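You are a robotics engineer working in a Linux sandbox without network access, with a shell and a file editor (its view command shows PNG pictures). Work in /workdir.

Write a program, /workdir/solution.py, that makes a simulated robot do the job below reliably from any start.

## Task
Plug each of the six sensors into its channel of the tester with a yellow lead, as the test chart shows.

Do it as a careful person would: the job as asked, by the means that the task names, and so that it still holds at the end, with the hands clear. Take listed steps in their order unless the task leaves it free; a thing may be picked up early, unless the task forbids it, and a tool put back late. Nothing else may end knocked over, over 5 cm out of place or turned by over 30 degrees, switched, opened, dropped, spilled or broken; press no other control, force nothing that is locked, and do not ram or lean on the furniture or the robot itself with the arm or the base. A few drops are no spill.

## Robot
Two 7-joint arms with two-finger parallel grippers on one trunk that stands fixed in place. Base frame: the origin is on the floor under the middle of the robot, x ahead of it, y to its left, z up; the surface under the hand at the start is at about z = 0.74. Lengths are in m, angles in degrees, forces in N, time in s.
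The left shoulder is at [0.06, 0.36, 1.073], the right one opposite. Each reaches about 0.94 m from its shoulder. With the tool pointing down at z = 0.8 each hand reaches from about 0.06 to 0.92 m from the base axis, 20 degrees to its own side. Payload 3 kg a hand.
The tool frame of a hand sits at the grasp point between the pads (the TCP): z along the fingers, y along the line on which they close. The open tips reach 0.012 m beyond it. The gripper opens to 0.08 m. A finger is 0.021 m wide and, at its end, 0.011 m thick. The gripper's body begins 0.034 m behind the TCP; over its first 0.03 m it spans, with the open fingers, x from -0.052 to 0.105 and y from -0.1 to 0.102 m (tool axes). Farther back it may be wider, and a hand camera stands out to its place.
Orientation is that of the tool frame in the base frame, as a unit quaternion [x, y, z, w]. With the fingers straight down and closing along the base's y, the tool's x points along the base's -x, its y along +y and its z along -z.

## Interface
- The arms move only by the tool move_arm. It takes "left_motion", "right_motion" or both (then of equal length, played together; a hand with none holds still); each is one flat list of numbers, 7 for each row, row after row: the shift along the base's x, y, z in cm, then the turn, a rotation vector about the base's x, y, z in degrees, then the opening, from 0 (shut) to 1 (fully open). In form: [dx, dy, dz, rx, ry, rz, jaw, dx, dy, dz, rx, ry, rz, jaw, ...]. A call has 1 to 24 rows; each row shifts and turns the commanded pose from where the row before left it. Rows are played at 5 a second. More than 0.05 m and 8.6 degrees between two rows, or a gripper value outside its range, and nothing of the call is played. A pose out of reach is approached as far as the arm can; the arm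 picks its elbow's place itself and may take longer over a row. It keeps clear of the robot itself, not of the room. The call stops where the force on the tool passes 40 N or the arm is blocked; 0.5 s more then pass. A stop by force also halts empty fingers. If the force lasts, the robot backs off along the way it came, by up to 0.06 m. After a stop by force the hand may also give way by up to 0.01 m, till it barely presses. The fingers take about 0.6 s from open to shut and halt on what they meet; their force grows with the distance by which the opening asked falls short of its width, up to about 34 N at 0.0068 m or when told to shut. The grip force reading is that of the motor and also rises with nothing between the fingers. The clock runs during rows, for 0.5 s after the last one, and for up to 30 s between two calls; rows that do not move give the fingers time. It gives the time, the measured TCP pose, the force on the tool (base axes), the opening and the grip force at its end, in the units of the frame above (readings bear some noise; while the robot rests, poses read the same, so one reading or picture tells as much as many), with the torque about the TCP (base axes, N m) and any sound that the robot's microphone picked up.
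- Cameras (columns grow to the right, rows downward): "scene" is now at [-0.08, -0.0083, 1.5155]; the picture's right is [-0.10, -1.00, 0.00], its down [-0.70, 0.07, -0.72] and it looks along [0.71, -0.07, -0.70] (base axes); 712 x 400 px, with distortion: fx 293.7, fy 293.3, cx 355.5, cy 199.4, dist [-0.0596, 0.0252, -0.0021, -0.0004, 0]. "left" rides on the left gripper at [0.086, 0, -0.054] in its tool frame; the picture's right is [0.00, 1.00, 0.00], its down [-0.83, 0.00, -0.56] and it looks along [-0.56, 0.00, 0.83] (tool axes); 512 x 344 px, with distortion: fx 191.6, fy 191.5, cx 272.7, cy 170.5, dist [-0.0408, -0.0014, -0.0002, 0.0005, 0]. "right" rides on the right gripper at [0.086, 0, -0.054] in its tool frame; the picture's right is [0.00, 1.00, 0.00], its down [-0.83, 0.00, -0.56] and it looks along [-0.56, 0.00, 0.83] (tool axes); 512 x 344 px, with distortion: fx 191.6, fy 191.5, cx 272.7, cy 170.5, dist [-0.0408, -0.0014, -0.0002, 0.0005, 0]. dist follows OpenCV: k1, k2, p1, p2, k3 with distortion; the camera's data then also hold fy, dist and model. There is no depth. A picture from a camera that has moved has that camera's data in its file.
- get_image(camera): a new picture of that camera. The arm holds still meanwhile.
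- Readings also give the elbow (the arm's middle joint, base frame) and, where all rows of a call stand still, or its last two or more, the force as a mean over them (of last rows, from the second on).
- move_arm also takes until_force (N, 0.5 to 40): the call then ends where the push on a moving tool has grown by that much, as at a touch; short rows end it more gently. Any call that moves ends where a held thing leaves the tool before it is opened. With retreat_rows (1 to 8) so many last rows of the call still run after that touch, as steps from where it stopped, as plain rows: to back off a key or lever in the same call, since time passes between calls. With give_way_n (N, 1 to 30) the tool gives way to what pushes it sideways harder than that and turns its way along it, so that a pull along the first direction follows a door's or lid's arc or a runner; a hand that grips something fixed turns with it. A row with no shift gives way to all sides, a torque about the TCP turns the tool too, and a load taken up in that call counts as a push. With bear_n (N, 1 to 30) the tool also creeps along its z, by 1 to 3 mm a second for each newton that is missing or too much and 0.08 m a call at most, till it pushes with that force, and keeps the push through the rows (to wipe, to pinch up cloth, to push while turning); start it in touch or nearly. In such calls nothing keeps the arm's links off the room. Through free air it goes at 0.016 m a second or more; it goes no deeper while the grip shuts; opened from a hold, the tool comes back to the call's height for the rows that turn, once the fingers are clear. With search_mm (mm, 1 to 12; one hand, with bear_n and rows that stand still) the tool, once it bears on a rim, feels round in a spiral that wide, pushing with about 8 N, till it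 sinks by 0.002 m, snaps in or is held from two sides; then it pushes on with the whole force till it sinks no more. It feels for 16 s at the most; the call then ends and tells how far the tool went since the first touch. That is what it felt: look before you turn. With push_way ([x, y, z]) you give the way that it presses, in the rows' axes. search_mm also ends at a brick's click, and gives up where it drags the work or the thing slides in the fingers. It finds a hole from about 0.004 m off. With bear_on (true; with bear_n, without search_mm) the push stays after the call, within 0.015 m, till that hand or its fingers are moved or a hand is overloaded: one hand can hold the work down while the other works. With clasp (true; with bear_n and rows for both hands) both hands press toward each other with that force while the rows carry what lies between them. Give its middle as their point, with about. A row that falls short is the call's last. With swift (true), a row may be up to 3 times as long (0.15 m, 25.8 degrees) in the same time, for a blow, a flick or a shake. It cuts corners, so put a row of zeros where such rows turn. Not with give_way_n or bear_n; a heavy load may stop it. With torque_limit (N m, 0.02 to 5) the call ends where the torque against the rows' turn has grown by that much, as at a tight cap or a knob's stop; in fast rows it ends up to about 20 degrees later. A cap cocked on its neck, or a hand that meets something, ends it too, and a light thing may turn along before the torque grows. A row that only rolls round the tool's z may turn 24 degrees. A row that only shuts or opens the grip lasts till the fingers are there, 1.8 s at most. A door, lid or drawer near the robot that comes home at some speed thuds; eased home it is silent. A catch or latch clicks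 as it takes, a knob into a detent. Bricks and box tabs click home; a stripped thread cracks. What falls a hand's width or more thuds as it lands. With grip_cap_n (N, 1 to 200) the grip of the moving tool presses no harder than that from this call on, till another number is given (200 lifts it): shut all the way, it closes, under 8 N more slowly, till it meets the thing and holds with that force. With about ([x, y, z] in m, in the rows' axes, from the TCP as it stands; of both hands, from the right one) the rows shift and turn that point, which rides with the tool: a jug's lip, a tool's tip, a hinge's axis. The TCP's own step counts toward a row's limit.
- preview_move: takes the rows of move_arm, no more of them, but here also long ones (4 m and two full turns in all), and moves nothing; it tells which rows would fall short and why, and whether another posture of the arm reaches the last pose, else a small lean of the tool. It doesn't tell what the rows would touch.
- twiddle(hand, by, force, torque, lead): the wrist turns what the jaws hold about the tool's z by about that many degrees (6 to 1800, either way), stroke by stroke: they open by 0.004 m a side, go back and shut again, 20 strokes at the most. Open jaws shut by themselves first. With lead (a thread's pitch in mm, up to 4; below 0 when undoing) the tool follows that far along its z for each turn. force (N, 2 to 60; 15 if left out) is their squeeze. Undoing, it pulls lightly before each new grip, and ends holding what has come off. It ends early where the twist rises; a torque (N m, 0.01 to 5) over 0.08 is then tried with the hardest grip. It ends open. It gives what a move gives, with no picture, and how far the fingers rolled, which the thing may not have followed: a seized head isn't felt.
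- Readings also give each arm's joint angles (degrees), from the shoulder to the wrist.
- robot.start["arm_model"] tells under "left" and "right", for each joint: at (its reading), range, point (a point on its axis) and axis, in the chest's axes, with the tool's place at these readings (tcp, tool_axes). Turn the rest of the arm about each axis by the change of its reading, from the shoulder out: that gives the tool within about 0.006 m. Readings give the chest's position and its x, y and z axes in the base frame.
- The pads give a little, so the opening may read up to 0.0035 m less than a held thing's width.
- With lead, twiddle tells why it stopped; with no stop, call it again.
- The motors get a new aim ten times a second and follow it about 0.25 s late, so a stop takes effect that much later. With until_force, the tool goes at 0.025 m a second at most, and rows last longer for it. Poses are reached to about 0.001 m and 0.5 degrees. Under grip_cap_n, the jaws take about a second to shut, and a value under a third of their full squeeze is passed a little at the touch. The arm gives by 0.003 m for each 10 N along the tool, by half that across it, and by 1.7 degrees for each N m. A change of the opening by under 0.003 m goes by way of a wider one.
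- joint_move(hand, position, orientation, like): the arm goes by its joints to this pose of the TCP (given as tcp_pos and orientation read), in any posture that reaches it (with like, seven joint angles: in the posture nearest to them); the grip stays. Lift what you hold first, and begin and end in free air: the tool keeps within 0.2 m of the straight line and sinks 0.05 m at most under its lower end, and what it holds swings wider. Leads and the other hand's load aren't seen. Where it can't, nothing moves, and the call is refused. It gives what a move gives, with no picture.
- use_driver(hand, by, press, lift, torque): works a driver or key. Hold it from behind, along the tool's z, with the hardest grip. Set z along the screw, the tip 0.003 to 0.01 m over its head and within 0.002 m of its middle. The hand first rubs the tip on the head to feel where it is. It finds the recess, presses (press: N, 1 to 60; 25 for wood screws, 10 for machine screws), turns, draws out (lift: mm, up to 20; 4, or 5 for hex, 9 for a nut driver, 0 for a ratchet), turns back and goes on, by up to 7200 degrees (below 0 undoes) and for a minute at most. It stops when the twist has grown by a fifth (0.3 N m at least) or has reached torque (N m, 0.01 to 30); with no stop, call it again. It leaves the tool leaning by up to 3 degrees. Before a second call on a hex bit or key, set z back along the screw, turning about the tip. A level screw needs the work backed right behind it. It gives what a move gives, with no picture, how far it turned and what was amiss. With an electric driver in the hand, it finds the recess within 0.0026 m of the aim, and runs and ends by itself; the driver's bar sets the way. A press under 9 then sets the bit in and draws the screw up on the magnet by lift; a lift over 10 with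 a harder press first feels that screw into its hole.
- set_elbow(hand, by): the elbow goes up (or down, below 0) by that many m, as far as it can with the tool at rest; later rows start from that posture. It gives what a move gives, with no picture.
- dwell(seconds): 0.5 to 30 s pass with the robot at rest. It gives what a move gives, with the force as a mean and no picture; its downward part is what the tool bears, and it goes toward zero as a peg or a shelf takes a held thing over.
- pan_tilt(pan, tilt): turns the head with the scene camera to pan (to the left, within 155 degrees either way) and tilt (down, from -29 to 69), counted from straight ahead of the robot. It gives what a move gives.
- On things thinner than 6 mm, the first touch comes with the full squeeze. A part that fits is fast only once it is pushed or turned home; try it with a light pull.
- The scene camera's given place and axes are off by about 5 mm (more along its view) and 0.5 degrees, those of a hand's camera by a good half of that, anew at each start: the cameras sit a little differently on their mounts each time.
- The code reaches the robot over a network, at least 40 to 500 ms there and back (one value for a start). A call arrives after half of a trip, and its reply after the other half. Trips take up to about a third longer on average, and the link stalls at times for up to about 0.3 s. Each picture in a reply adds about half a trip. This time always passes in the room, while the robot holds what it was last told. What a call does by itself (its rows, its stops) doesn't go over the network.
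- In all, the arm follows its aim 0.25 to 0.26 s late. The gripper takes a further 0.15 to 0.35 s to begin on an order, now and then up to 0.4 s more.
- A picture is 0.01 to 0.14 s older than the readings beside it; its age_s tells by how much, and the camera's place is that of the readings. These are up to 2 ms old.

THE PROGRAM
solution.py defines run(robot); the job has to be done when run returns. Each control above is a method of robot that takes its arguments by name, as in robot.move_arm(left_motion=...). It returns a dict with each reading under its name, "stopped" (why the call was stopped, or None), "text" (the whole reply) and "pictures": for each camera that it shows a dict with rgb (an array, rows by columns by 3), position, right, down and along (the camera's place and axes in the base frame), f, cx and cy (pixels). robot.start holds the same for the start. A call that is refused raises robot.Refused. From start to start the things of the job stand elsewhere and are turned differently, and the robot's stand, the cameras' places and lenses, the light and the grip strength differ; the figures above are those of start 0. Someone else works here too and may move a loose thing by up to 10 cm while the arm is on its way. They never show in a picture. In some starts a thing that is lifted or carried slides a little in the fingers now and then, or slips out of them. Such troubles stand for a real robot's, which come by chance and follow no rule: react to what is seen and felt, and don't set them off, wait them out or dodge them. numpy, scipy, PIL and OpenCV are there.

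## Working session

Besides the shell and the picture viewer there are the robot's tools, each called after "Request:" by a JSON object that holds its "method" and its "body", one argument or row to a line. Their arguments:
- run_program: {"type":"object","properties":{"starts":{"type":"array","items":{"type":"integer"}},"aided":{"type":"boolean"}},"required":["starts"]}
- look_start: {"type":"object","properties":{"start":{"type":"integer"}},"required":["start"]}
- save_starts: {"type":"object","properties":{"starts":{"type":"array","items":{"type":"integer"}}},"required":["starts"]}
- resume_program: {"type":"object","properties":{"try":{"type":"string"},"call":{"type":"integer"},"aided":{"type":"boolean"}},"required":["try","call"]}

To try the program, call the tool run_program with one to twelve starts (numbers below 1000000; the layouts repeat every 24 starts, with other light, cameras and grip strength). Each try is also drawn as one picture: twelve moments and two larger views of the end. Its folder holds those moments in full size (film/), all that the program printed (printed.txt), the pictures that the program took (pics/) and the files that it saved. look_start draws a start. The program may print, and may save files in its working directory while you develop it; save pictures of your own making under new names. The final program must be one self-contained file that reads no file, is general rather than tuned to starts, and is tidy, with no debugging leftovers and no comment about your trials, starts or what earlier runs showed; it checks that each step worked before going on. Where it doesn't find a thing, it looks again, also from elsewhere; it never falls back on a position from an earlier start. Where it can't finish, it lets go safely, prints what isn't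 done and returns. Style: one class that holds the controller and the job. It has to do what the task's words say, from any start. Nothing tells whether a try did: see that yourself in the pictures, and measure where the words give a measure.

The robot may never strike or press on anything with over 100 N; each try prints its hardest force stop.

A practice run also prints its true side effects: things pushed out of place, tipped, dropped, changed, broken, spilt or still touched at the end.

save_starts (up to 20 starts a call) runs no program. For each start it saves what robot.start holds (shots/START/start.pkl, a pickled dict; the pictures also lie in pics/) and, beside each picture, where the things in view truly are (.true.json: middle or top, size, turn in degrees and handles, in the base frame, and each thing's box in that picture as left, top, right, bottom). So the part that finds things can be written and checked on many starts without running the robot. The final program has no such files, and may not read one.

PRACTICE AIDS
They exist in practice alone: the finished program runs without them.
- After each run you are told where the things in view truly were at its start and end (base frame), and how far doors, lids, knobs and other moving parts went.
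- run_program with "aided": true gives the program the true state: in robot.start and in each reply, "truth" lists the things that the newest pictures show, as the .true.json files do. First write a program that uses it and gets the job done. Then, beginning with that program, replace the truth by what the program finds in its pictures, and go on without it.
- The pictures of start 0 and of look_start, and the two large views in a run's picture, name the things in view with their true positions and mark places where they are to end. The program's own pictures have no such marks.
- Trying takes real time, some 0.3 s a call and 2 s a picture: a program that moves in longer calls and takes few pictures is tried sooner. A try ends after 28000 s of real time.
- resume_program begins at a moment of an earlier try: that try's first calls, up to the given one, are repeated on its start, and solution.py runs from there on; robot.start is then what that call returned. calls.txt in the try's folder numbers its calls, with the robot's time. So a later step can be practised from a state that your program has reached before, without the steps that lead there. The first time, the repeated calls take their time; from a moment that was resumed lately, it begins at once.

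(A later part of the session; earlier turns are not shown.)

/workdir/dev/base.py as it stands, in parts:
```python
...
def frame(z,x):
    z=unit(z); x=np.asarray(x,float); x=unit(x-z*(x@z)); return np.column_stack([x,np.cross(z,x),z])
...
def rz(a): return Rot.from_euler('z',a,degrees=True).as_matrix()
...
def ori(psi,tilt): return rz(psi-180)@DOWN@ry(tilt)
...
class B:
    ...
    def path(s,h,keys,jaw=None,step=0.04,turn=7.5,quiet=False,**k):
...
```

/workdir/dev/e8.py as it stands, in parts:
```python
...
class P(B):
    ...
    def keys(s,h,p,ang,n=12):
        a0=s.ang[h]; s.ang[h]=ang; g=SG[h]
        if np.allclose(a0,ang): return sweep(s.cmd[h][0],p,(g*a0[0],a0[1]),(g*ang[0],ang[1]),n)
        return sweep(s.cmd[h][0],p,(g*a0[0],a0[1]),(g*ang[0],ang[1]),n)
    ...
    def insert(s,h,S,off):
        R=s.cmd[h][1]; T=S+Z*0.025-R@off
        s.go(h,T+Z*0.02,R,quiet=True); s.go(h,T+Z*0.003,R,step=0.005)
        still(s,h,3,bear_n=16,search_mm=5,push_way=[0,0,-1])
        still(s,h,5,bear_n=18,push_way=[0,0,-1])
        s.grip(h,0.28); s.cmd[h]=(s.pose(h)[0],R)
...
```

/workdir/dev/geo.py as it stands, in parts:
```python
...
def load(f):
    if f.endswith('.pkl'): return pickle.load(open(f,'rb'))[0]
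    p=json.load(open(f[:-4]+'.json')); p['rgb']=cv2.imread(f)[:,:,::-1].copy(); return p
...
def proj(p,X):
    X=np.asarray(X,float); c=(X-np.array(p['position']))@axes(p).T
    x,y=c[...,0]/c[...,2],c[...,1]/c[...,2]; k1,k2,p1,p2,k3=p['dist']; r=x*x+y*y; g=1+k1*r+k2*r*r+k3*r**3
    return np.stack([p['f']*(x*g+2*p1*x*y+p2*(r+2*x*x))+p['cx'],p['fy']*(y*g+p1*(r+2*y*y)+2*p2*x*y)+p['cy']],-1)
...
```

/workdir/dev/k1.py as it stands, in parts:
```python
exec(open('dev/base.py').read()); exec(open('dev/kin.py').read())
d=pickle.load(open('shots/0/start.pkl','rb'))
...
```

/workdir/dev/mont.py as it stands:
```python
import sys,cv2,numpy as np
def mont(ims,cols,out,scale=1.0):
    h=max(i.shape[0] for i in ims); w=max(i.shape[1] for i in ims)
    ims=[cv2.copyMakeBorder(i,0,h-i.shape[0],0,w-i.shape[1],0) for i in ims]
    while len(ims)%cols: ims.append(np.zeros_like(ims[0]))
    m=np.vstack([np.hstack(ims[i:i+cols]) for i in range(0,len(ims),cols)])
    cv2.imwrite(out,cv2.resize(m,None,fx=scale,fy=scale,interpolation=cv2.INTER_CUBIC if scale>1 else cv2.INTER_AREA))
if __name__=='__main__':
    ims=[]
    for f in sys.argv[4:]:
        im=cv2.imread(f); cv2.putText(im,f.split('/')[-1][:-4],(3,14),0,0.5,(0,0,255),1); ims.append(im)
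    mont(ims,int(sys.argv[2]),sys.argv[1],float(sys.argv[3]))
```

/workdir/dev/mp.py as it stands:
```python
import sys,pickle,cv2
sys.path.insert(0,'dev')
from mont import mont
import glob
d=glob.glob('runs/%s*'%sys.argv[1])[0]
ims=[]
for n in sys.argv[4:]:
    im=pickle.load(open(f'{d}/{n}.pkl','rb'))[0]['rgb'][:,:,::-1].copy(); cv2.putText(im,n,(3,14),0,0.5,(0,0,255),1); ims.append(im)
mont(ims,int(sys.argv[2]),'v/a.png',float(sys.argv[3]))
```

View /workdir/v/b.png

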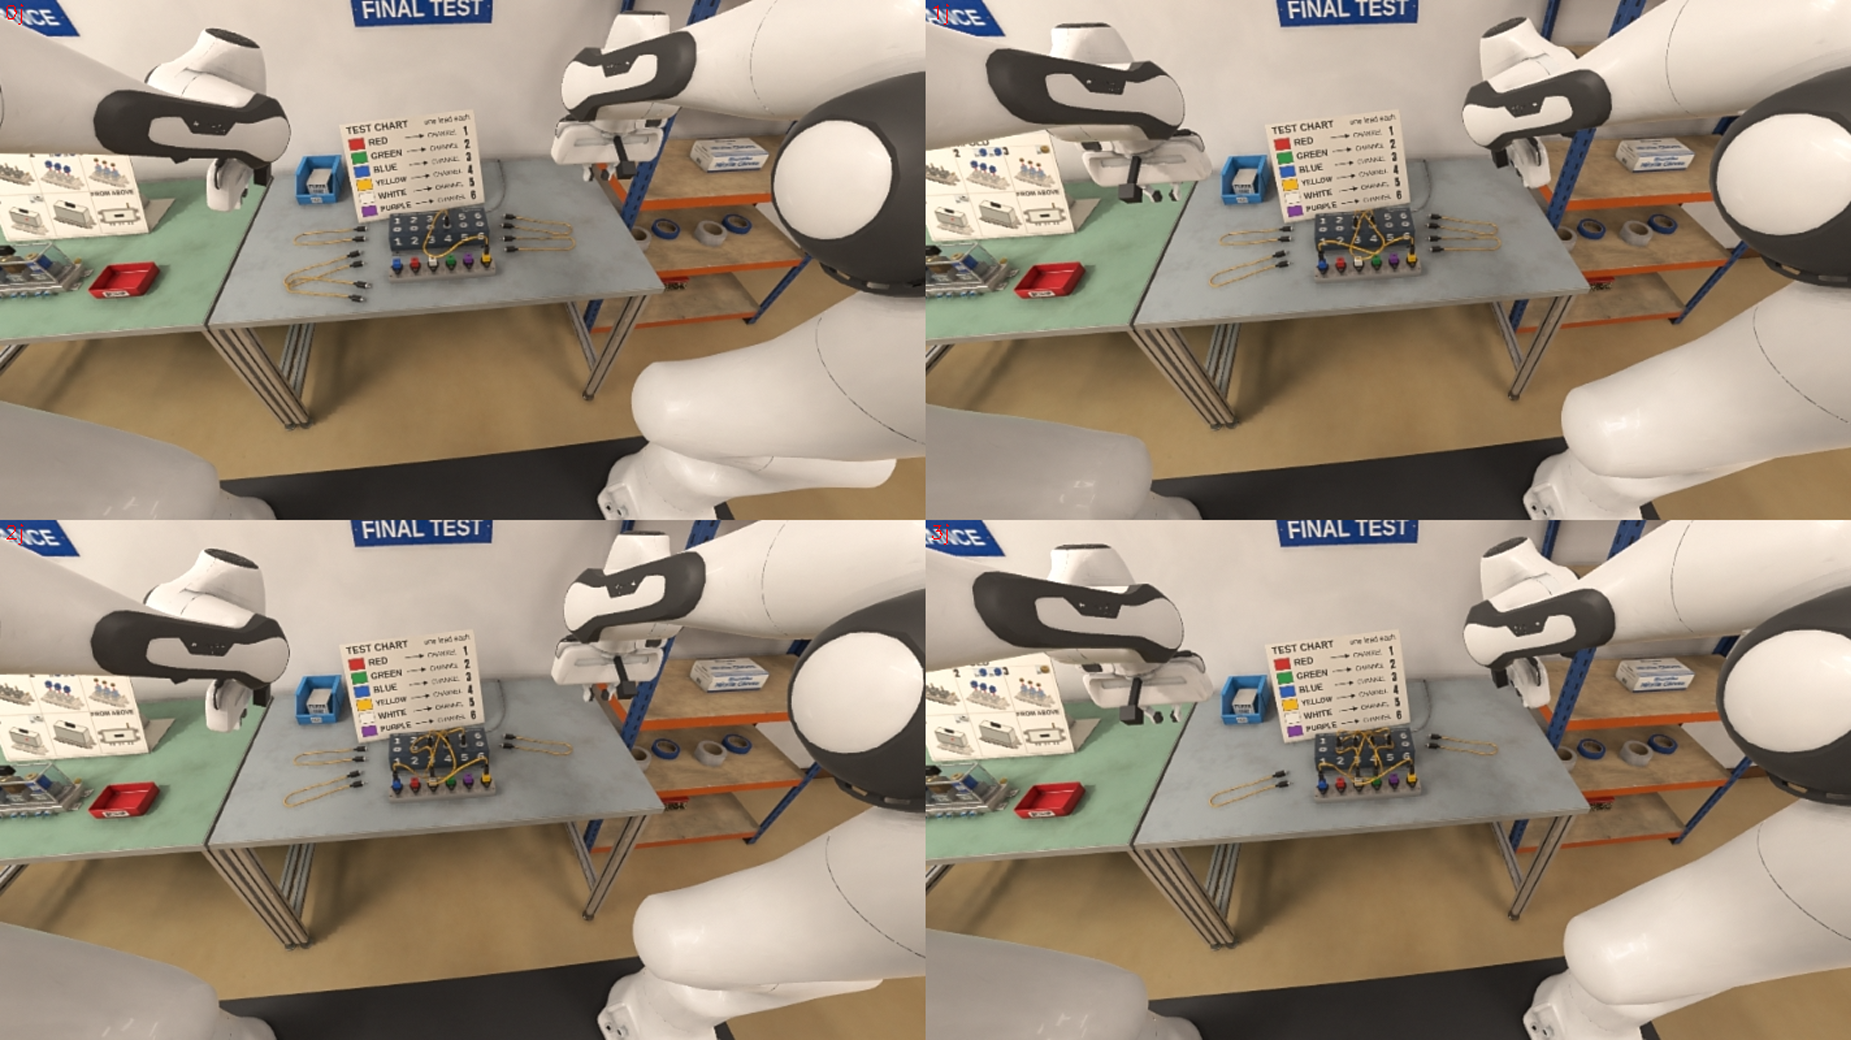

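View /workdir/v/a.png

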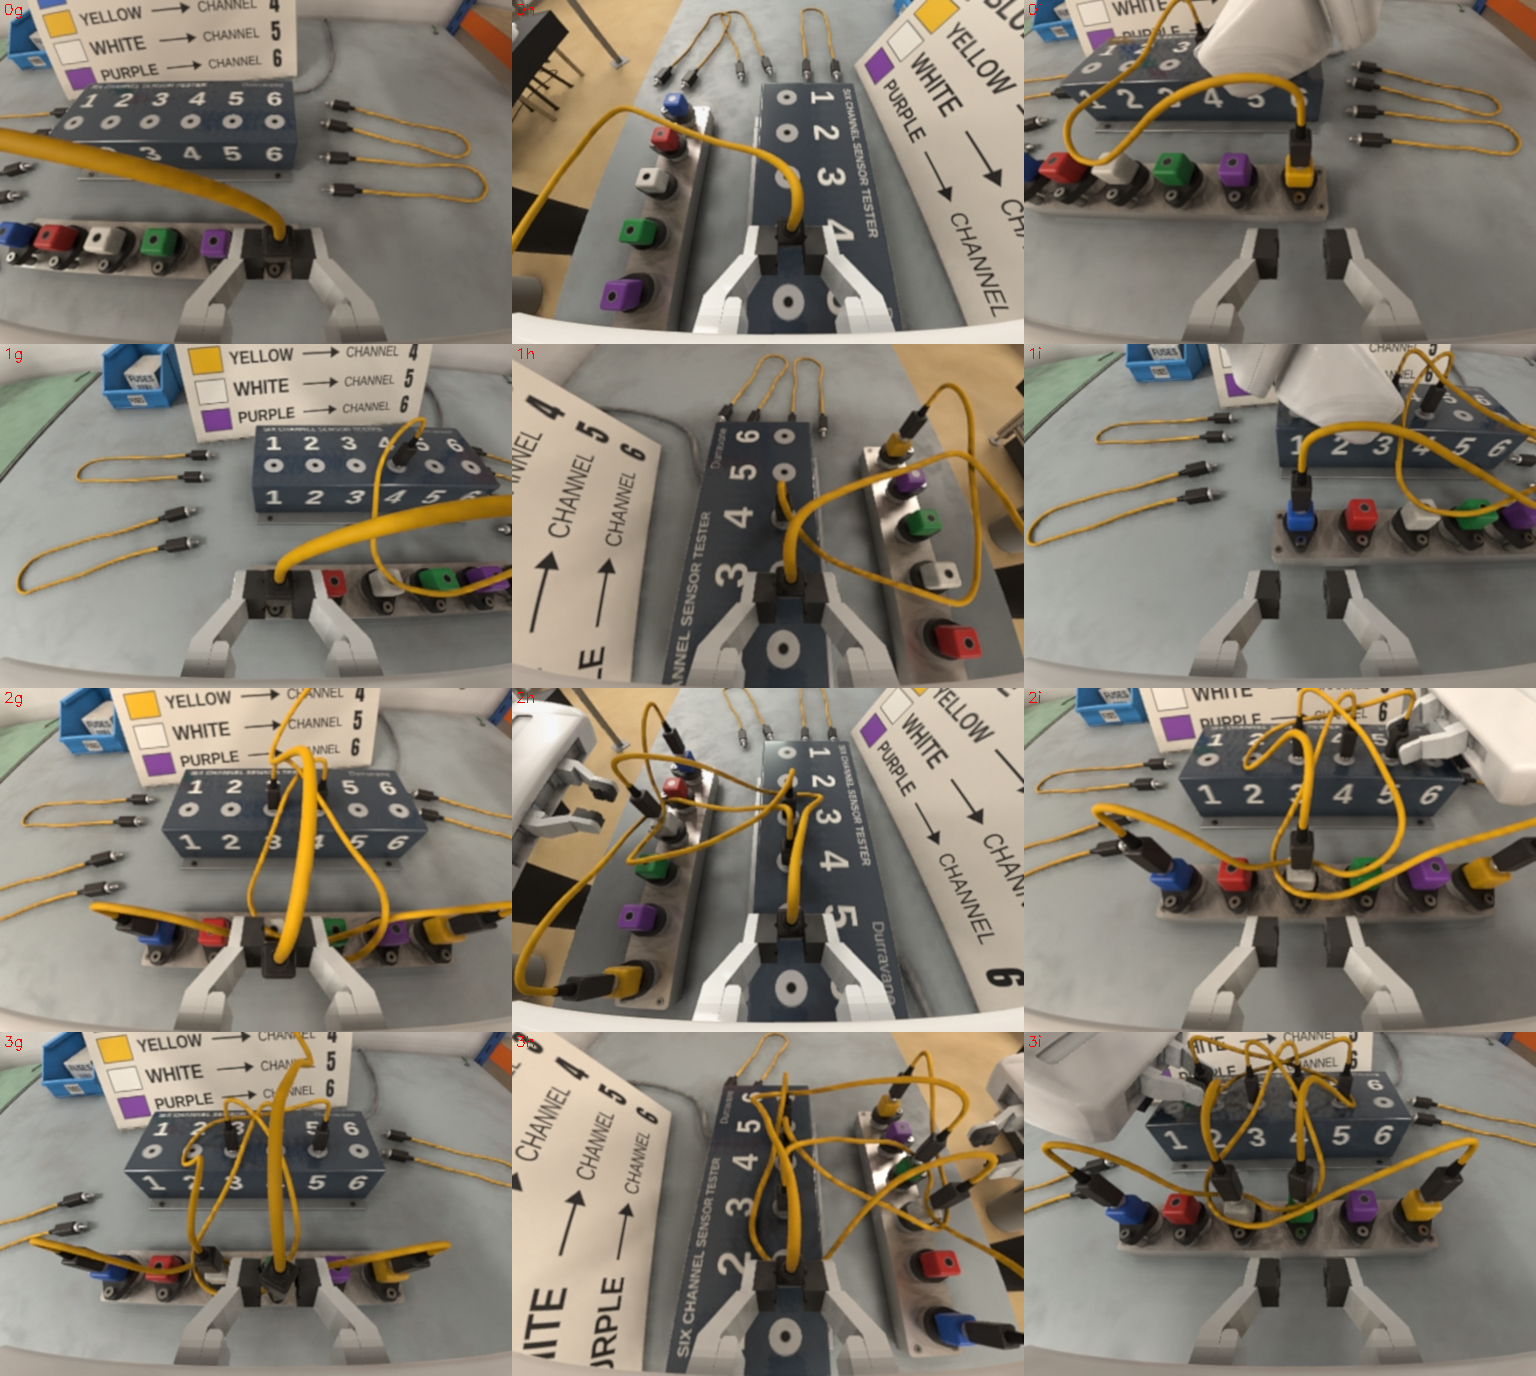

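```bash
cd /workdir; grep -v '^  >>' runs/011_start0/printed.txt | cut -c1-220 | head -60; python3 - <<'E'
import pickle
p=pickle.load(open('shots/0/start.pkl','rb'))
print(p.keys()); print(p['pictures']['scene'].keys())
import json
for t in json.load(open('shots/0/pics/000_scene.true.json'))['things'] if isinstance(json.load(open('shots/0/pics/000_scene.true.json')),dict) else json.load(open('shots/0/pics/000_scene.true.json')): print(t)
E
ls shots/0/pics
```

```text
r t 3.3 [ 0.615  -0.2198  0.967 ] err [0.  0.2 0.5] rot 0.2 J [  9  11   5 120  -1  49 -57] 0.0801
l t 3.3 [0.5502 0.3501 1.1001] err [0.2 0.1 0.1] rot 0.2 J [  7  -9   1 126 -21  68 -74] 0.0799
r t 6.2 [ 0.6103 -0.2273  0.7881] err [-2.2  0.3  1.1] rot 0.1 J [ -20   35   32  127   48   14 -113] 0.032
r t 8.4 at [ 0.6116 -0.2279  0.7569] err [-0.9 -0.3 -0.1] rot [-0.   0.  -0.1] F [-1.0, 0.7, -0.4] M [0.0, -0.02, -0.01] w 0.032
grip 0.0122 33.6 [-0.7, -0.5, 0.9]
r t 12.1 [ 0.6131 -0.2775  0.9566] err [ 0.6  0.1 -0.4] rot 0.3 J [-13   8  19 129  26  38 -87] 0.0122
r t 14.9 [ 0.6594 -0.2886  1.2808] err [-0.6  1.4  0.8] rot 0.4 J [-7 12 16 73 -4 96  9] 0.0122
r t 19.4 [ 0.6595 -0.2897  1.2796] err [-0.5  0.3 -0.4] rot 0.3 J [-34  10  26  89  54  93  79] 0.0122
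l t 19.4 [ 0.5486 -0.2004  0.9791] err [-1.4 -0.4 -0.9] rot 0.4 J [ 40  34  20  99 -99  58 -57] 0.0479
{'name': 'test plug', 'centre': [0.657, -0.236, 0.945], 'size': [0.014, 0.014, 0.05], 'yaw': -101.0, 'tilt': 2, 'foot_top_z': [0.92, 0.97]}
l t 24.3 at [ 0.6001 -0.2379  0.948 ] err [-1.9 -1.9  0. ] rot [0.  0.2 0.2] F [0.4, -0.1, 0.3] M [0.0, -0.03, -0.01] w 0.0479
{'name': 'test plug', 'centre': [0.661, -0.238, 0.945], 'size': [0.014, 0.014, 0.05], 'yaw': -101.0, 'tilt': 2, 'foot_top_z': [0.92, 0.97]}
l t 26.5 at [ 0.6558 -0.2382  0.948 ] err [-0.2 -0.2  0. ] rot [0.  0.2 0.2] F [-0.8, -0.2, -0.2] M [0.02, -0.01, 0.01] w 0.0479
grip 0.0127 33.5 [-0.1, 1.6, 0.3]
{'name': 'test plug', 'centre': [0.662, -0.238, 0.946], 'size': [0.014, 0.014, 0.05], 'yaw': -89.0, 'tilt': 1, 'foot_top_z': [0.921, 0.971]}
r t 30.1 [ 0.7405 -0.2679  1.2018] err [0.5 2.1 1.8] rot 0.3 J [-26  26  26  78  48  84  80] 0.0122
l t 30.1 [ 0.5988 -0.22    1.0198] err [-1.2  0.  -0.2] rot 0.4 J [ 40  38  19  87 -95  55 -66] 0.0127
r t 32.0 [ 0.7787 -0.0931  1.0714] err [-1.3  0.9  0.4] rot 0.1 J [-10  40  28  77  47  62  79] 0.0122
l t 32.0 [ 0.6102 -0.1503  1.0005] err [ 0.2 -0.3 -0.5] rot 0.3 J [  34   31   18  100 -101   50  -59] 0.0127
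r t 34.0 [ 0.7807 -0.0918  0.9517] err [0.7 2.2 0.7] rot 0.1 J [-9 49 27 79 48 56 70] 0.0122
l t 34.0 [ 0.6313 -0.1509  0.8622] err [ 1.3 -0.9  1.2] rot 0.4 J [  37   47   14   92 -111   51  -48] 0.0127
l t 36.8 at [ 0.6438 -0.1511  0.8302] err [ 0.1 -1.1 -0.9] rot [-0.   0.1  0.3] F [0.1, 0.7, -0.2] M [0.0, -0.07, 0.02] w 0.0127
still {'bear_n': 16, 'search_mm': 5, 'push_way': [0, 0, -1]} t 40.0 [ 0.6435 -0.1501  0.8196] [-0.3, 0.0, 1.1] [0.02, 0.03, 0.01]
still {'bear_n': 18, 'push_way': [0, 0, -1]} t 41.7 [ 0.6434 -0.1502  0.8195] [-4.7, 5.7, 16.6] [0.08, 0.06, 0.05]
grip 0.0227 0.0 [0.2, 0.1, 0.3]
l t 44.9 [ 0.5854 -0.1504  0.8201] err [ 2.  -0.3 -9.4] rot 0.6 J [  40   48   13   97 -113   55  -41] 0.0227
r t 46.2 [ 0.7806 -0.0717  0.8637] err [0.6 2.3 2.7] rot 0.1 J [-6 59 27 75 48 52 65] 0.0122
r t 49.0 at [ 0.7808 -0.063   0.8388] err [0.8 1.5 1.3] rot [ 0.1  0.  -0. ] F [-0.2, -0.6, 0.0] M [-0.01, 0.04, -0.01] w 0.0122
still {'bear_n': 16, 'search_mm': 5, 'push_way': [0, 0, -1]} t 52.3 [ 0.7802 -0.0643  0.8259] [-0.5, -0.7, 0.3] [0.01, 0.0, -0.02]
still {'bear_n': 18, 'push_way': [0, 0, -1]} t 54.0 [ 0.7802 -0.0645  0.8258] [-6.6, -1.1, 17.4] [0.1, 0.15, 0.05]
grip 0.0223 0.1 [-0.1, 0.2, 0.1]
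r t 57.9 [ 0.7798 -0.1231  0.836 ] err [-0.6  1.3 -8.8] rot 1.3 J [-10  60  26  75  48  55  61] 0.0223
l t 57.9 [ 0.5438 -0.1509  0.8691] err [-1.6 -0.5 -1. ] rot 0.2 J [  42   39   15  106 -109   57  -42] 0.0227
r t 61.0 [ 0.7415 -0.3001  0.9507] err [ 1.5 -0.1  0.7] rot 0.3 J [-26  40  22  90  47  70  59] 0.0223
l t 61.0 [0.5201 0.0986 1.0491] err [ 0.1 -1.4 -0.9] rot 0.2 J [ 29  -7  11 140 -84  48 -57] 0.0227
r t 64.7 [ 0.5493 -0.3494  1.0992] err [-0.7  0.6 -0.8] rot 0.4 J [-19 -12  19 127   5  64  -2] 0.0223
l t 64.7 [0.5503 0.3493 1.0995] err [ 0.3 -0.7 -0.5] rot 0.2 J [ 16 -10  -8 126 -22  69 -72] 0.0227
l t 69.1 [0.6237 0.1884 0.9652] err [ 0.7  0.4 -1.3] rot 0.1 J [ 19  14  -2 117   1  49 -95] 0.0227
r t 69.1 [ 0.5504 -0.3508  1.1007] err [ 0.4 -0.8  0.7] rot 0.4 J [-11 -10  18 126 -18  68 -76] 0.0223
l t 71.2 [0.6273 0.1964 0.786 ] err [ 1.4  0.9 -1. ] rot 0.3 J [   1   38   10  110   36   45 -131] 0.0316
l t 72.7 at [0.6261 0.1947 0.7557] err [ 0.2 -0.8 -1.3] rot [-0.1  0.  -0.1] F [-0.9, 0.4, 1.5] M [0.0, 0.12, -0.03] w 0.0317
grip 0.0126 33.9 [-0.4, -0.3, 0.3]
l t 76.3 [0.6277 0.2434 0.9552] err [ 1.8 -2.1 -1.8] rot 0.2 J [   4   16    3  115   22   56 -118] 0.0126
l t 80.2 [0.6578 0.2915 1.2793] err [-2.2  1.5 -0.7] rot 0.4 J [ 9 10 -2 74  0 95  6] 0.0126
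l t 84.7 [0.6595 0.2894 1.2789] err [-0.5 -0.6 -1.1] rot 0.3 J [-7  9 -4 89 58 95 77] 0.0126
r t 84.7 [0.5511 0.1984 0.9817] err [ 1.1 -1.6  1.7] rot 0.3 J [  27   38   37   99 -106   64  -58] 0.0483
{'name': 'test plug', 'centre': [0.657, 0.241, 0.943], 'size': [0.014, 0.014, 0.05], 'yaw': 94.0, 'tilt': 2, 'foot_top_z': [0.918, 0.968]}
r t 89.5 at [0.6037 0.2413 0.9454] err [ 1.7  0.3 -0.6] rot [ 0.1  0.2 -0.2] F [-0.7, 0.0, -0.7] M [0.01, 0.0, 0.0] w 0.0483
{'name': 'test plug', 'centre': [0.657, 0.241, 0.943], 'size': [0.014, 0.014, 0.05], 'yaw': 94.0, 'tilt': 2, 'foot_top_z': [0.918, 0.968]}
r t 91.8 at [0.6515 0.2401 0.9472] err [-0.5 -0.9  1.2] rot [ 0.1  0.3 -0.2] F [-0.6, -0.8, 0.5] M [-0.04, -0.02, 0.0] w 0.0483
grip 0.0124 34.4 [-0.7, 0.3, 1.0]
{'name': 'test plug', 'centre': [0.657, 0.24, 0.943], 'size': [0.014, 0.014, 0.05], 'yaw': 89.0, 'tilt': 1, 'foot_top_z': [0.918, 0.968]}
l t 96.2 [0.7387 0.2684 1.2002] err [-1.3 -1.6  0.2] rot 0.1 J [-6 24 -2 78 59 90 76] 0.0126
r t 96.2 [0.5997 0.2204 1.0204] err [-0.3  0.4  0.4] rot 0.4 J [  27   42   37   88 -104   62  -67] 0.0124
l t 98.3 [0.7774 0.0357 1.0708] err [-2.6  1.7 -0.2] rot 0.2 J [12 39  3 73 63 66 77] 0.0126
r t 98.3 [0.6099 0.0897 1.0025] err [-0.1 -0.3  1.5] rot 0.4 J [  14   27   35  110 -109   52  -56] 0.0124
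l t 100.3 [0.7788 0.0337 0.9493] err [-1.2 -0.3 -1.7] rot 0.1 J [11 48  5 74 66 60 68] 0.0126
r t 100.3 [0.6292 0.0888 0.8642] err [-0.8 -1.2  3.2] rot 0.3 J [  19   44   30  104 -122   57  -46] 0.0124
r t 103.3 at [0.644  0.0906 0.834 ] err [-0.7  0.6  0.7] rot [ 0.1  0.2 -0.1] F [-1.2, -1.0, 0.7] M [0.01, 0.0, -0.03] w 0.0123
still {'bear_n': 16, 'search_mm': 5, 'push_way': [0, 0, -1]} t 107.0 [0.6446 0.0902 0.8216] [-1.2, 0.0, 2.2] [0.01, 0.03, -0.01]
dict_keys(['stopped', 'text', 'time', 'left_tcp_pos', 'left_orientation', 'left_force', 'left_ft_torque', 'left_gripper_width', 'left_finger_force', 'left_joint angles', 'left_elbow', 'right_tcp_pos', 'right_orientation', 'right_force', 'right_ft_torque', 'right_gripper_width', 'right_finger_force', 'right_joint angles', 'right_elbow', 'chest position', 'chest axes', 'head pan, tilt', 'pictures', 'arm_model'])
dict_keys(['position', 'right', 'down', 'along', 'f', 'cx', 'cy', 'fy', 'dist', 'model', 'age_s', 'rgb'])
{'name': 'test lead', 'centre': [0.631, 0.305, 0.745], 'corners': [[0.628, 0.386, 0.745], [0.584, 0.218, 0.747], [0.631, 0.209, 0.747], [0.663, 0.376, 0.747]], 'top_z': 0.747, 'box': [221, 213, 272, 229]}
{'name': 'test plug', 'centre': [0.576, 0.197, 0.747], 'size': [0.014, 0.014, 0.05], 'yaw': -12.0, 'tilt': 90, 'foot_top_z': [0.74, 0.753], 'box': [267, 226, 282, 232]}
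{'name': 'test plug', 'centre': [0.623, 0.188, 0.747], 'size': [0.014, 0.014, 0.05], 'yaw': 3.0, 'tilt': 90, 'foot_top_z': [0.74, 0.753], 'box': [272, 216, 285, 222]}
{'name': 'test lead', 'centre': [0.691, 0.323, 0.743], 'corners': [[0.677, 0.401, 0.742], [0.645, 0.392, 0.742], [0.701, 0.227, 0.747], [0.741, 0.24, 0.747]], 'top_z': 0.747, 'box': [218, 197, 269, 221]}
{'name': 'test plug', 'centre': [0.705, 0.205, 0.747], 'size': [0.014, 0.014, 0.05], 'yaw': 115.0, 'tilt': 90, 'foot_top_z': [0.74, 0.753], 'box': [269, 200, 282, 206]}
{'name': 'test plug', 'centre': [0.748, 0.218, 0.747], 'size': [0.014, 0.014, 0.05], 'yaw': 81.0, 'tilt': 90, 'foot_top_z': [0.74, 0.753], 'box': [266, 193, 280, 199]}
{'name': 'test lead', 'centre': [0.838, 0.327, 0.743], 'corners': [[0.852, 0.406, 0.742], [0.819, 0.406, 0.742], [0.813, 0.232, 0.747], [0.861, 0.232, 0.747]], 'top_z': 0.747, 'box': [226, 176, 272, 188]}
{'name': 'test plug', 'centre': [0.813, 0.21, 0.747], 'size': [0.014, 0.014, 0.05], 'yaw': 96.0, 'tilt': 90, 'foot_top_z': [0.74, 0.753], 'box': [271, 182, 283, 187]}
{'name': 'test plug', 'centre': [0.861, 0.209, 0.747], 'size': [0.014, 0.014, 0.05], 'yaw': 76.0, 'tilt': 90, 'foot_top_z': [0.74, 0.753], 'box': [271, 174, 284, 178]}
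{'name': 'test lead', 'centre': [0.556, -0.323, 0.743], 'corners': [[0.562, -0.226, 0.747], [0.518, -0.39, 0.742], [0.549, -0.403, 0.742], [0.608, -0.241, 0.747]], 'top_z': 0.747, 'box': [400, 213, 452, 232]}
{'name': 'test plug', 'centre': [0.569, -0.205, 0.747], 'size': [0.014, 0.014, 0.05], 'yaw': -56.0, 'tilt': 90, 'foot_top_z': [0.74, 0.753], 'box': [385, 219, 400, 225]}
{'name': 'test plug', 'centre': [0.615, -0.22, 0.747], 'size': [0.014, 0.014, 0.05], 'yaw': -95.0, 'tilt': 90, 'foot_top_z': [0.74, 0.753], 'box': [387, 210, 401, 215]}
{'name': 'test lead', 'centre': [0.739, -0.351, 0.743], 'corners': [[0.72, -0.256, 0.747], [0.72, -0.425, 0.742], [0.753, -0.43, 0.742], [0.768, -0.258, 0.747]], 'top_z': 0.747, 'box': [396, 182, 442, 193]}
{'name': 'test plug', 'centre': [0.721, -0.233, 0.747], 'size': [0.014, 0.014, 0.05], 'yaw': -87.0, 'tilt': 90, 'foot_top_z': [0.74, 0.753], 'box': [385, 189, 399, 194]}
{'name': 'test plug', 'centre': [0.769, -0.235, 0.747], 'size': [0.014, 0.014, 0.05], 'yaw': -106.0, 'tilt': 90, 'foot_top_z': [0.74, 0.753], 'box': [384, 182, 397, 186]}
{'name': 'test lead', 'centre': [0.818, -0.364, 0.743], 'corners': [[0.822, -0.266, 0.747], [0.782, -0.431, 0.742], [0.813, -0.444, 0.742], [0.868, -0.28, 0.747]], 'top_z': 0.747, 'box': [396, 167, 440, 181]}
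000_left.json
000_left.png
000_left.true.json
000_right.json
000_right.png
000_right.true.json
000_scene.json
000_scene.png
000_scene.true.json
```

```bash
mkdir -p /workdir/dev && cd /workdir && cat > dev/rod.py <<'E'
import numpy as np, mujoco, cv2, sys
from scipy.spatial.transform import Rotation as Rot
sys.path.insert(0,'dev')
exec(open('dev/base.py').read().split('class B')[0])
import geo
def q(R): x=Rot.from_matrix(R).as_quat(); return np.r_[x[3],x[:3]]
def s(v): return ' '.join('%.6f'%x for x in v)
def restU(N,L,w,sig):
    leg=(L-np.pi*w/2)/2; out=[]
    for t in np.linspace(0,L,N+1):
        if t<leg: out.append([0,0,-t])
        elif t<L-leg: a=(t-leg)/(w/2); out.append([0,sig*w/2*(1-np.cos(a)),-leg-w/2*np.sin(a)])
        else: out.append([0,sig*w,-(L-t)])
    return np.array(out,float)
class Sim:
    def __init__(m,sigs,EI=4e-5,rho=0.025,mp=0.01,L=0.39,N=20,tw=1.0,mu=0.6,w=0.047,damp=0.08,dt=0.002):
        x=f'<mujoco><option timestep="{dt}" integrator="implicitfast" jacobian="sparse"/><default><geom friction="{mu}" solref="0.006 1"/></default><worldbody><geom type="box" size="0.3 0.6 0.02" pos="0.84 0 0.72"/>'
        x+='<geom type="box" pos="0.797 -0.03 0.77" size="0.045 0.147 0.03"/><geom type="box" pos="0.65 -0.03 0.7475" size="0.02 0.15 0.0075"/><geom type="box" pos="0.93 0 0.85" size="0.003 0.17 0.11"/>'
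        for k in range(6): x+=f'<geom type="box" pos="0.65 {0.09-0.048*k} 0.791" size="0.01 0.01 0.01"/><geom type="cylinder" pos="0.65 {0.09-0.048*k} 0.768" size="0.008 0.014"/>'
        eq=''; m.N=N; m.n=len(sigs); l=L/N; k=EI/l
        for j,sig in enumerate(sigs):
            P=restU(N,L,w,sig)+[0,0,-0.025]; o=np.array([j*0.2,1.0,1.5])
            plug=f'<geom type="box" size="0.0065 0.0065 0.018" pos="0 0 -0.007" mass="{mp}"/>'
            x+=f'<body name="mA{j}" mocap="true" pos="{s(o)}"/><body name="mB{j}" mocap="true" pos="{s(o+[0,sig*w,0])}"/><body name="A{j}" pos="{s(o)}"><freejoint/>{plug}'
            prev=np.zeros(3); Rp=np.eye(3)
            for i in range(N+1):
                Rn=frame(P[i]-P[i+1],[1,0,0]) if i<N else frame([0,0,-1],[1,0,0])
                x+=f'<body name="c{j}_{i}" pos="{s(Rp.T@(P[i]-prev))}" quat="{s(q(Rp.T@Rn))}">'
                kk=k*(2 if i in(0,N) else 1)
                if tw==1: x+=f'<joint type="ball" stiffness="{kk}" damping="{kk*damp}" armature="1e-7"/>'
                else: x+=''.join(f'<joint type="hinge" axis="{a}" stiffness="{kk*f}" damping="{kk*damp}" armature="1e-7"/>' for a,f in(('1 0 0',1),('0 1 0',1),('0 0 1',tw)))
                if i<N: x+=f'<geom type="capsule" fromto="0 0 0 0 0 {-np.linalg.norm(P[i+1]-P[i])}" size="0.00225" mass="{rho*l}"/>'
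                else: x+=f'<body name="B{j}" pos="0 0 -0.025" quat="0 1 0 0">{plug}</body>'
                prev=P[i]; Rp=Rn
            x+='</body>'*(N+2)
            eq+=f'<weld name="wA{j}" body1="mA{j}" body2="A{j}" solref="0.004 1" solimp="0.99 0.999 0.001" torquescale="1"/><weld name="wB{j}" body1="mB{j}" body2="B{j}" active="false" solref="0.004 1" solimp="0.99 0.999 0.001" torquescale="1"/>'
        x+=f'</worldbody><equality>{eq}</equality></mujoco>'
        m.m=mujoco.MjModel.from_xml_string(x); m.d=mujoco.MjData(m.m); m.dt=dt; mujoco.mj_forward(m.m,m.d); m.j=0
    def pose(m,e):
        b=m.d.body(f'{e}{m.j}'); return b.xpos.copy(),b.xmat.reshape(3,3).copy()
    def set(m,e,p,R):
        i=m.m.body(f'm{e}{m.j}').mocapid[0]; m.d.mocap_pos[i]=p; m.d.mocap_quat[i]=q(R)
    def get(m,e):
        i=m.m.body(f'm{e}{m.j}').mocapid[0]; w=m.d.mocap_quat[i]; return m.d.mocap_pos[i].copy(),Rot.from_quat([*w[1:],w[0]]).as_matrix()
    def place(m,p,R):
        a=m.m.jnt_qposadr[m.m.body(f'A{m.j}').jntadr[0]]; n=7+(m.N+1)*(4 if m.m.jnt_type[1]==1 else 3)
        m.d.qpos[a:a+n]=m.m.qpos0[a:a+n]; m.d.qpos[a:a+7]=np.r_[p,q(R)]; m.d.qvel[:]=0; m.set('A',p,R); mujoco.mj_forward(m.m,m.d)
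    def hold(m,e,on=True):
        if on: m.set(e,*m.pose(e))
        m.d.eq_active[m.m.equality(f'w{e}{m.j}').id]=on
    def wait(m,T): mujoco.mj_step(m.m,m.d,int(T/m.dt))
    def move(m,T,**f):
        n=int(T/0.02); st={e:m.get(e) for e in f}
        for t in np.linspace(0,1,n+1)[1:]:
            u=t*t*(3-2*t)
            for e,(p,R) in f.items():
                p0,R0=st[e]
                m.set(e,p0+(np.asarray(p)-p0)*u,R0 if R is None else R(u) if callable(R) else Rot.from_rotvec(Rot.from_matrix(R@R0.T).as_rotvec()*u).as_matrix()@R0)
            m.wait(0.02001)
    def pts(m,j=None):
        j=m.j if j is None else j
        return np.array([m.d.body(f'A{j}').xpos]+[m.d.body(f'c{j}_{i}').xpos for i in range(m.N+1)]+[m.d.body(f'B{j}').xpos])
def SS(i): return np.array([0.65,0.09-0.048*i,0.801])
def CC(i): return np.array([0.78,0.09-0.048*i,0.801])
def draw(curves,title='',sc=900):
    im=np.full((330,520,3),255,np.uint8)
    top=lambda p:(int(170-(p[1]+0.03)*sc*0.9),int(200-(p[0]-0.68)*sc*0.9))
    side=lambda p:(int(440+(p[0]-0.715)*sc*0.7),int(280-(p[2]-0.74)*sc*0.7))
    cv2.rectangle(im,top([0.752,0.117]),top([0.842,-0.177]),(200,170,150),1); cv2.rectangle(im,side([0.752,0,0.74]),side([0.842,0,0.8]),(200,170,150),1); cv2.rectangle(im,side([0.64,0,0.74]),side([0.66,0,0.8]),(200,170,150),1)
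    for k in range(6):
        cv2.circle(im,top(CC(k)),6,(0,0,0)); cv2.rectangle(im,top(SS(k)-0.01),top(SS(k)+0.01),(0,0,0))
    cols=[(0,0,220),(0,150,0),(220,0,0),(0,160,200),(180,0,180),(90,90,90)]
    for P,c in zip(curves,cols*9):
        for f in(top,side):
            cv2.polylines(im,[np.array([f(p) for p in P])],False,c,1,cv2.LINE_AA)
        for p in P:
            if p[2]<0.803: cv2.circle(im,top(p),2,c,-1)
    cv2.putText(im,title,(3,14),0,0.45,(0,0,0)); return im
def plugR(g,psi,tilt):
    # plug frame when gripped in the U grasp: pin = away from camera side, x = up at pickup
    R0=ori(g*-90,-31); P0=frame([0,g,0],[0,0,1]); return ori(g*psi,tilt)@R0.T@P0
E
cat > dev/r1.py <<'E'
exec(open('dev/rod.py').read())
from mont import mont
import time,pickle
def proto(m,g,si,ci):
    m.place([0.62,-g*0.22,0.7466],plugR(g,-90,-31)); m.wait(0.3)
    def sw(a,b): return lambda u:plugR(g,*(np.array(a)+(np.array(b)-a)*u))
    m.move(2,A=([0.62,-g*0.27,0.95],sw((-90,-31),(-90,-20))))
    H=np.array([0.66,-g*0.29,1.275])
    m.move(2.5,A=(H,sw((-90,-20),(-180,0)))); m.move(3,A=(H,sw((-180,0),(-270,59)))); m.wait(4)
    p,R=m.pose('B'); hang=m.pts()
    yaw=np.degrees(np.arctan2(R[1,0],R[0,0])); m.hold('B'); RB=frame([0,0,-1],rz(90*round(yaw/90))[:,0])
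    m.move(0.5,B=(p,RB)); S,C=SS(si),CC(ci)
    m.move(1.6,A=([0.74,-g*0.27,1.195],None),B=([0.60,-g*0.22,1.02],None))
    m.move(1.6,A=(C+[0,-g*0.04,0.26],None),B=(S+[-0.04,0,0.2],None))
    m.move(1.6,A=(C+[0,-g*0.04,0.14],None),B=(S+[-0.02,0,0.06],None))
    m.move(2,B=(S+Z*0.016,None)); m.move(1.5,A=(C+[0,-g*0.02,0.05],None)); m.move(2,A=(C+Z*0.016,None)); m.wait(1.5)
    return hang,p-H,yaw
if __name__=='__main__':
  ims=[]
  for EI,tw in [(2e-5,1),(4e-5,1),(8e-5,1)]:
    t=time.time()
    m=Sim([-1],EI=EI,tw=tw); 
    out=[]
    for sig in(1,-1):
        m=Sim([sig],EI=EI,tw=tw); h,d,yaw=proto(m,1,5,3); print(EI,sig,'restB',d,yaw,'top',h[:,2].max()-h[1,2],time.time()-t); out.append(m.pts())
    for nm in['1g','0i','1h']:
        p=geo.load(f'runs/011_start0/{nm}.pkl'); im=p['rgb'][:,:,::-1].copy()
        for P,c in zip(out,[(0,0,255),(255,0,0)]): cv2.polylines(im,[geo.proj(p,P).astype(np.int32)],False,c,1,cv2.LINE_AA)
        ims.append(im)
  mont(ims,3,'v/a.png')
E
python3 dev/r1.py
```

```text
2e-05 1 restB [ 0.0008  0.0489 -0.3754] 103.2412783360387 top 0.0 7.867630958557129
2e-05 -1 restB [-0.0006  0.0443 -0.3757] 74.26140863880836 top 0.0 15.370701551437378
4e-05 1 restB [ 0.0018  0.0958 -0.3554] 84.8635739649929 top 0.0020508025662149265 7.45162296295166
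4e-05 -1 restB [ 0.0039  0.0871 -0.3572] 83.3177461491637 top 0.0019190285805403828 15.250609159469604
8e-05 1 restB [ 0.0013  0.0967 -0.3375] 82.48769543175807 top 0.010797365848590479 7.6421284675598145
8e-05 -1 restB [ 0.0109  0.1027 -0.3361] 84.66724584078297 top 0.010852627783627167 15.104263305664062
```

View /workdir/v/a.png

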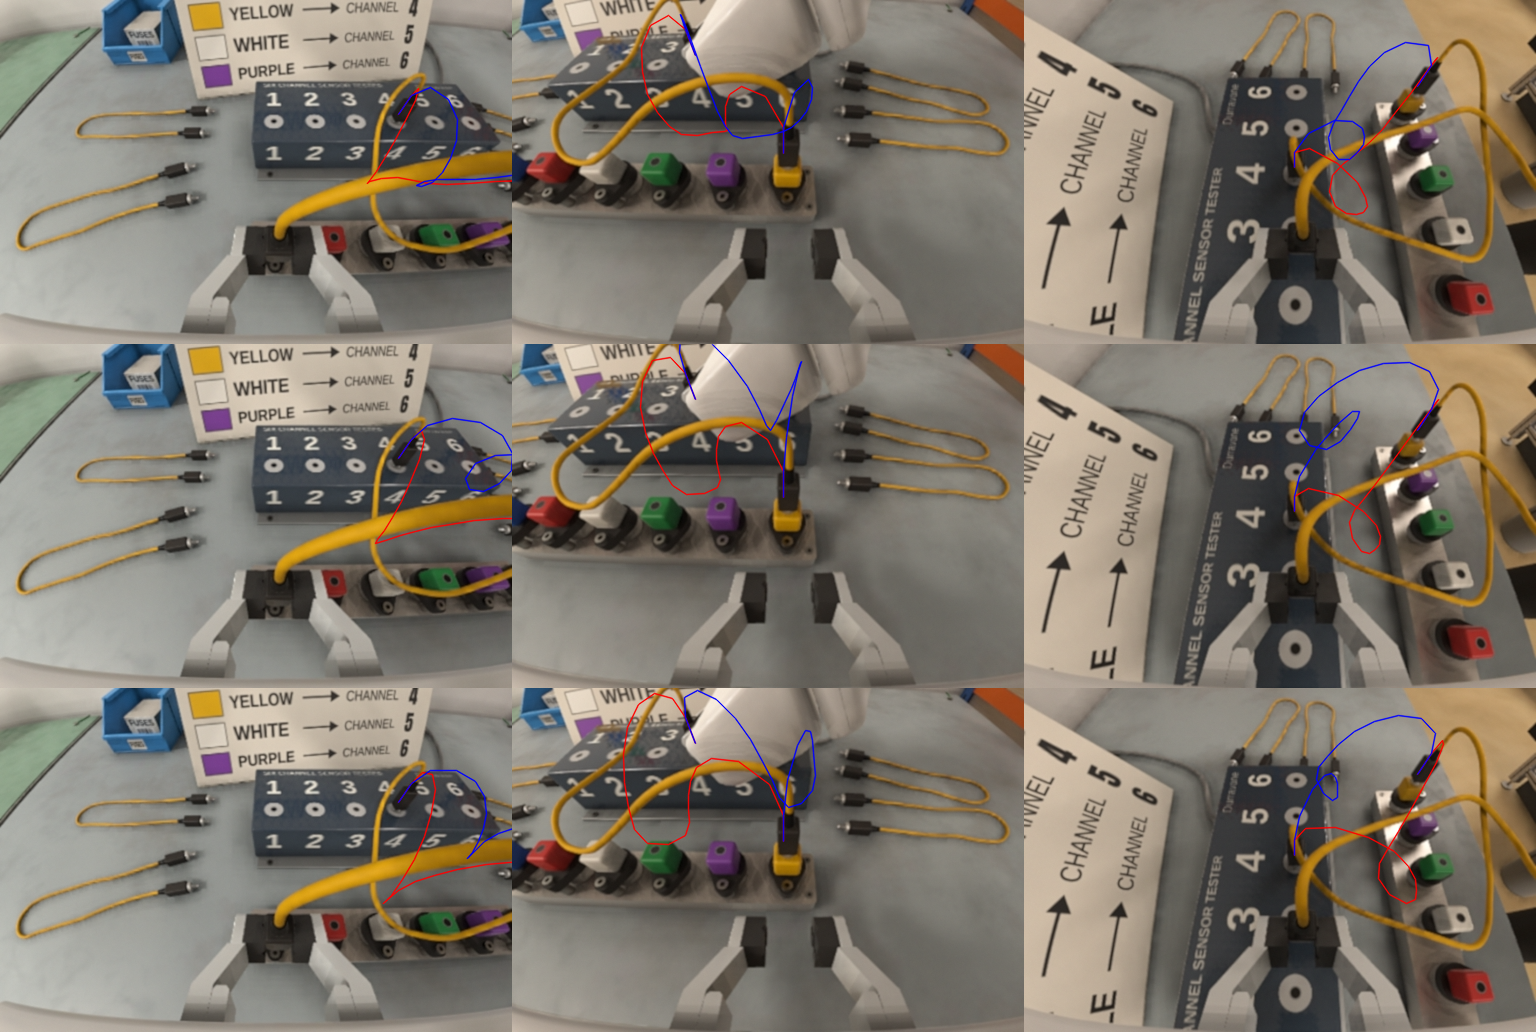

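```bash
cd /workdir; ls runs/010_start0 runs/009_start0 runs/008_start0; cp v/a.png v/b.png
```

```text
runs/008_start0:
a.pkl
ar.pkl
b.pkl
c.pkl
calls.txt
d.pkl
film
film.png
pics
printed.txt
solution.py

runs/009_start0:
calls.txt
e.pkl
f.pkl
film
film.png
pics
printed.txt
s.pkl
solution.py

runs/010_start0:
calls.txt
film
film.png
pics
printed.txt
solution.py
```

```bash
cd /workdir; python3 dev/mp.py 008 2 1.4 a ar b c; cp v/a.png v/b.png; cat > dev/r2.py <<'E'
exec(open('dev/rod.py').read())
from mont import mont
from scipy.optimize import least_squares
from scipy import ndimage as ni
# reconstruct lead 0 in 3D by space carving
ps=[geo.load(f'runs/011_start0/{n}.pkl') for n in['1g','0i','1h','0j']]
def ymask(p):
    h=cv2.cvtColor(p['rgb'],cv2.COLOR_RGB2HSV); return (h[...,0]>12)&(h[...,0]<28)&(h[...,1]>120)
D=[ni.distance_transform_edt(~ymask(p)) for p in ps]
G=np.stack(np.meshgrid(np.arange(0.6,0.82,0.002),np.arange(-0.2,0.06,0.002),np.arange(0.76,0.95,0.002),indexing='ij'),-1).reshape(-1,3)
ok=np.zeros(len(G))
for p,d in zip(ps,D):
    uv=geo.proj(p,G); ok+=ni.map_coordinates(d,uv.T[::-1],order=0,cval=0)<(4 if p is not ps[3] else 2.5)
P=G[ok==4]; print(len(P))
im=draw([]); 
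im=cv2.resize(im,None,fx=2,fy=2)
for p in P:
    c=cv2.applyColorMap(np.uint8([[(p[2]-0.76)/0.19*255]]),cv2.COLORMAP_JET)[0,0].tolist()
    cv2.circle(im,(int(2*(170-(p[1]+0.03)*810)),int(2*(200-(p[0]-0.68)*810))),1,c); cv2.circle(im,(int(2*(440+(p[0]-0.715)*630)),int(2*(280-(p[2]-0.74)*630))),1,c)
cv2.imwrite('v/a.png',im)
E
python3 dev/r2.py
```

```text
21686
```

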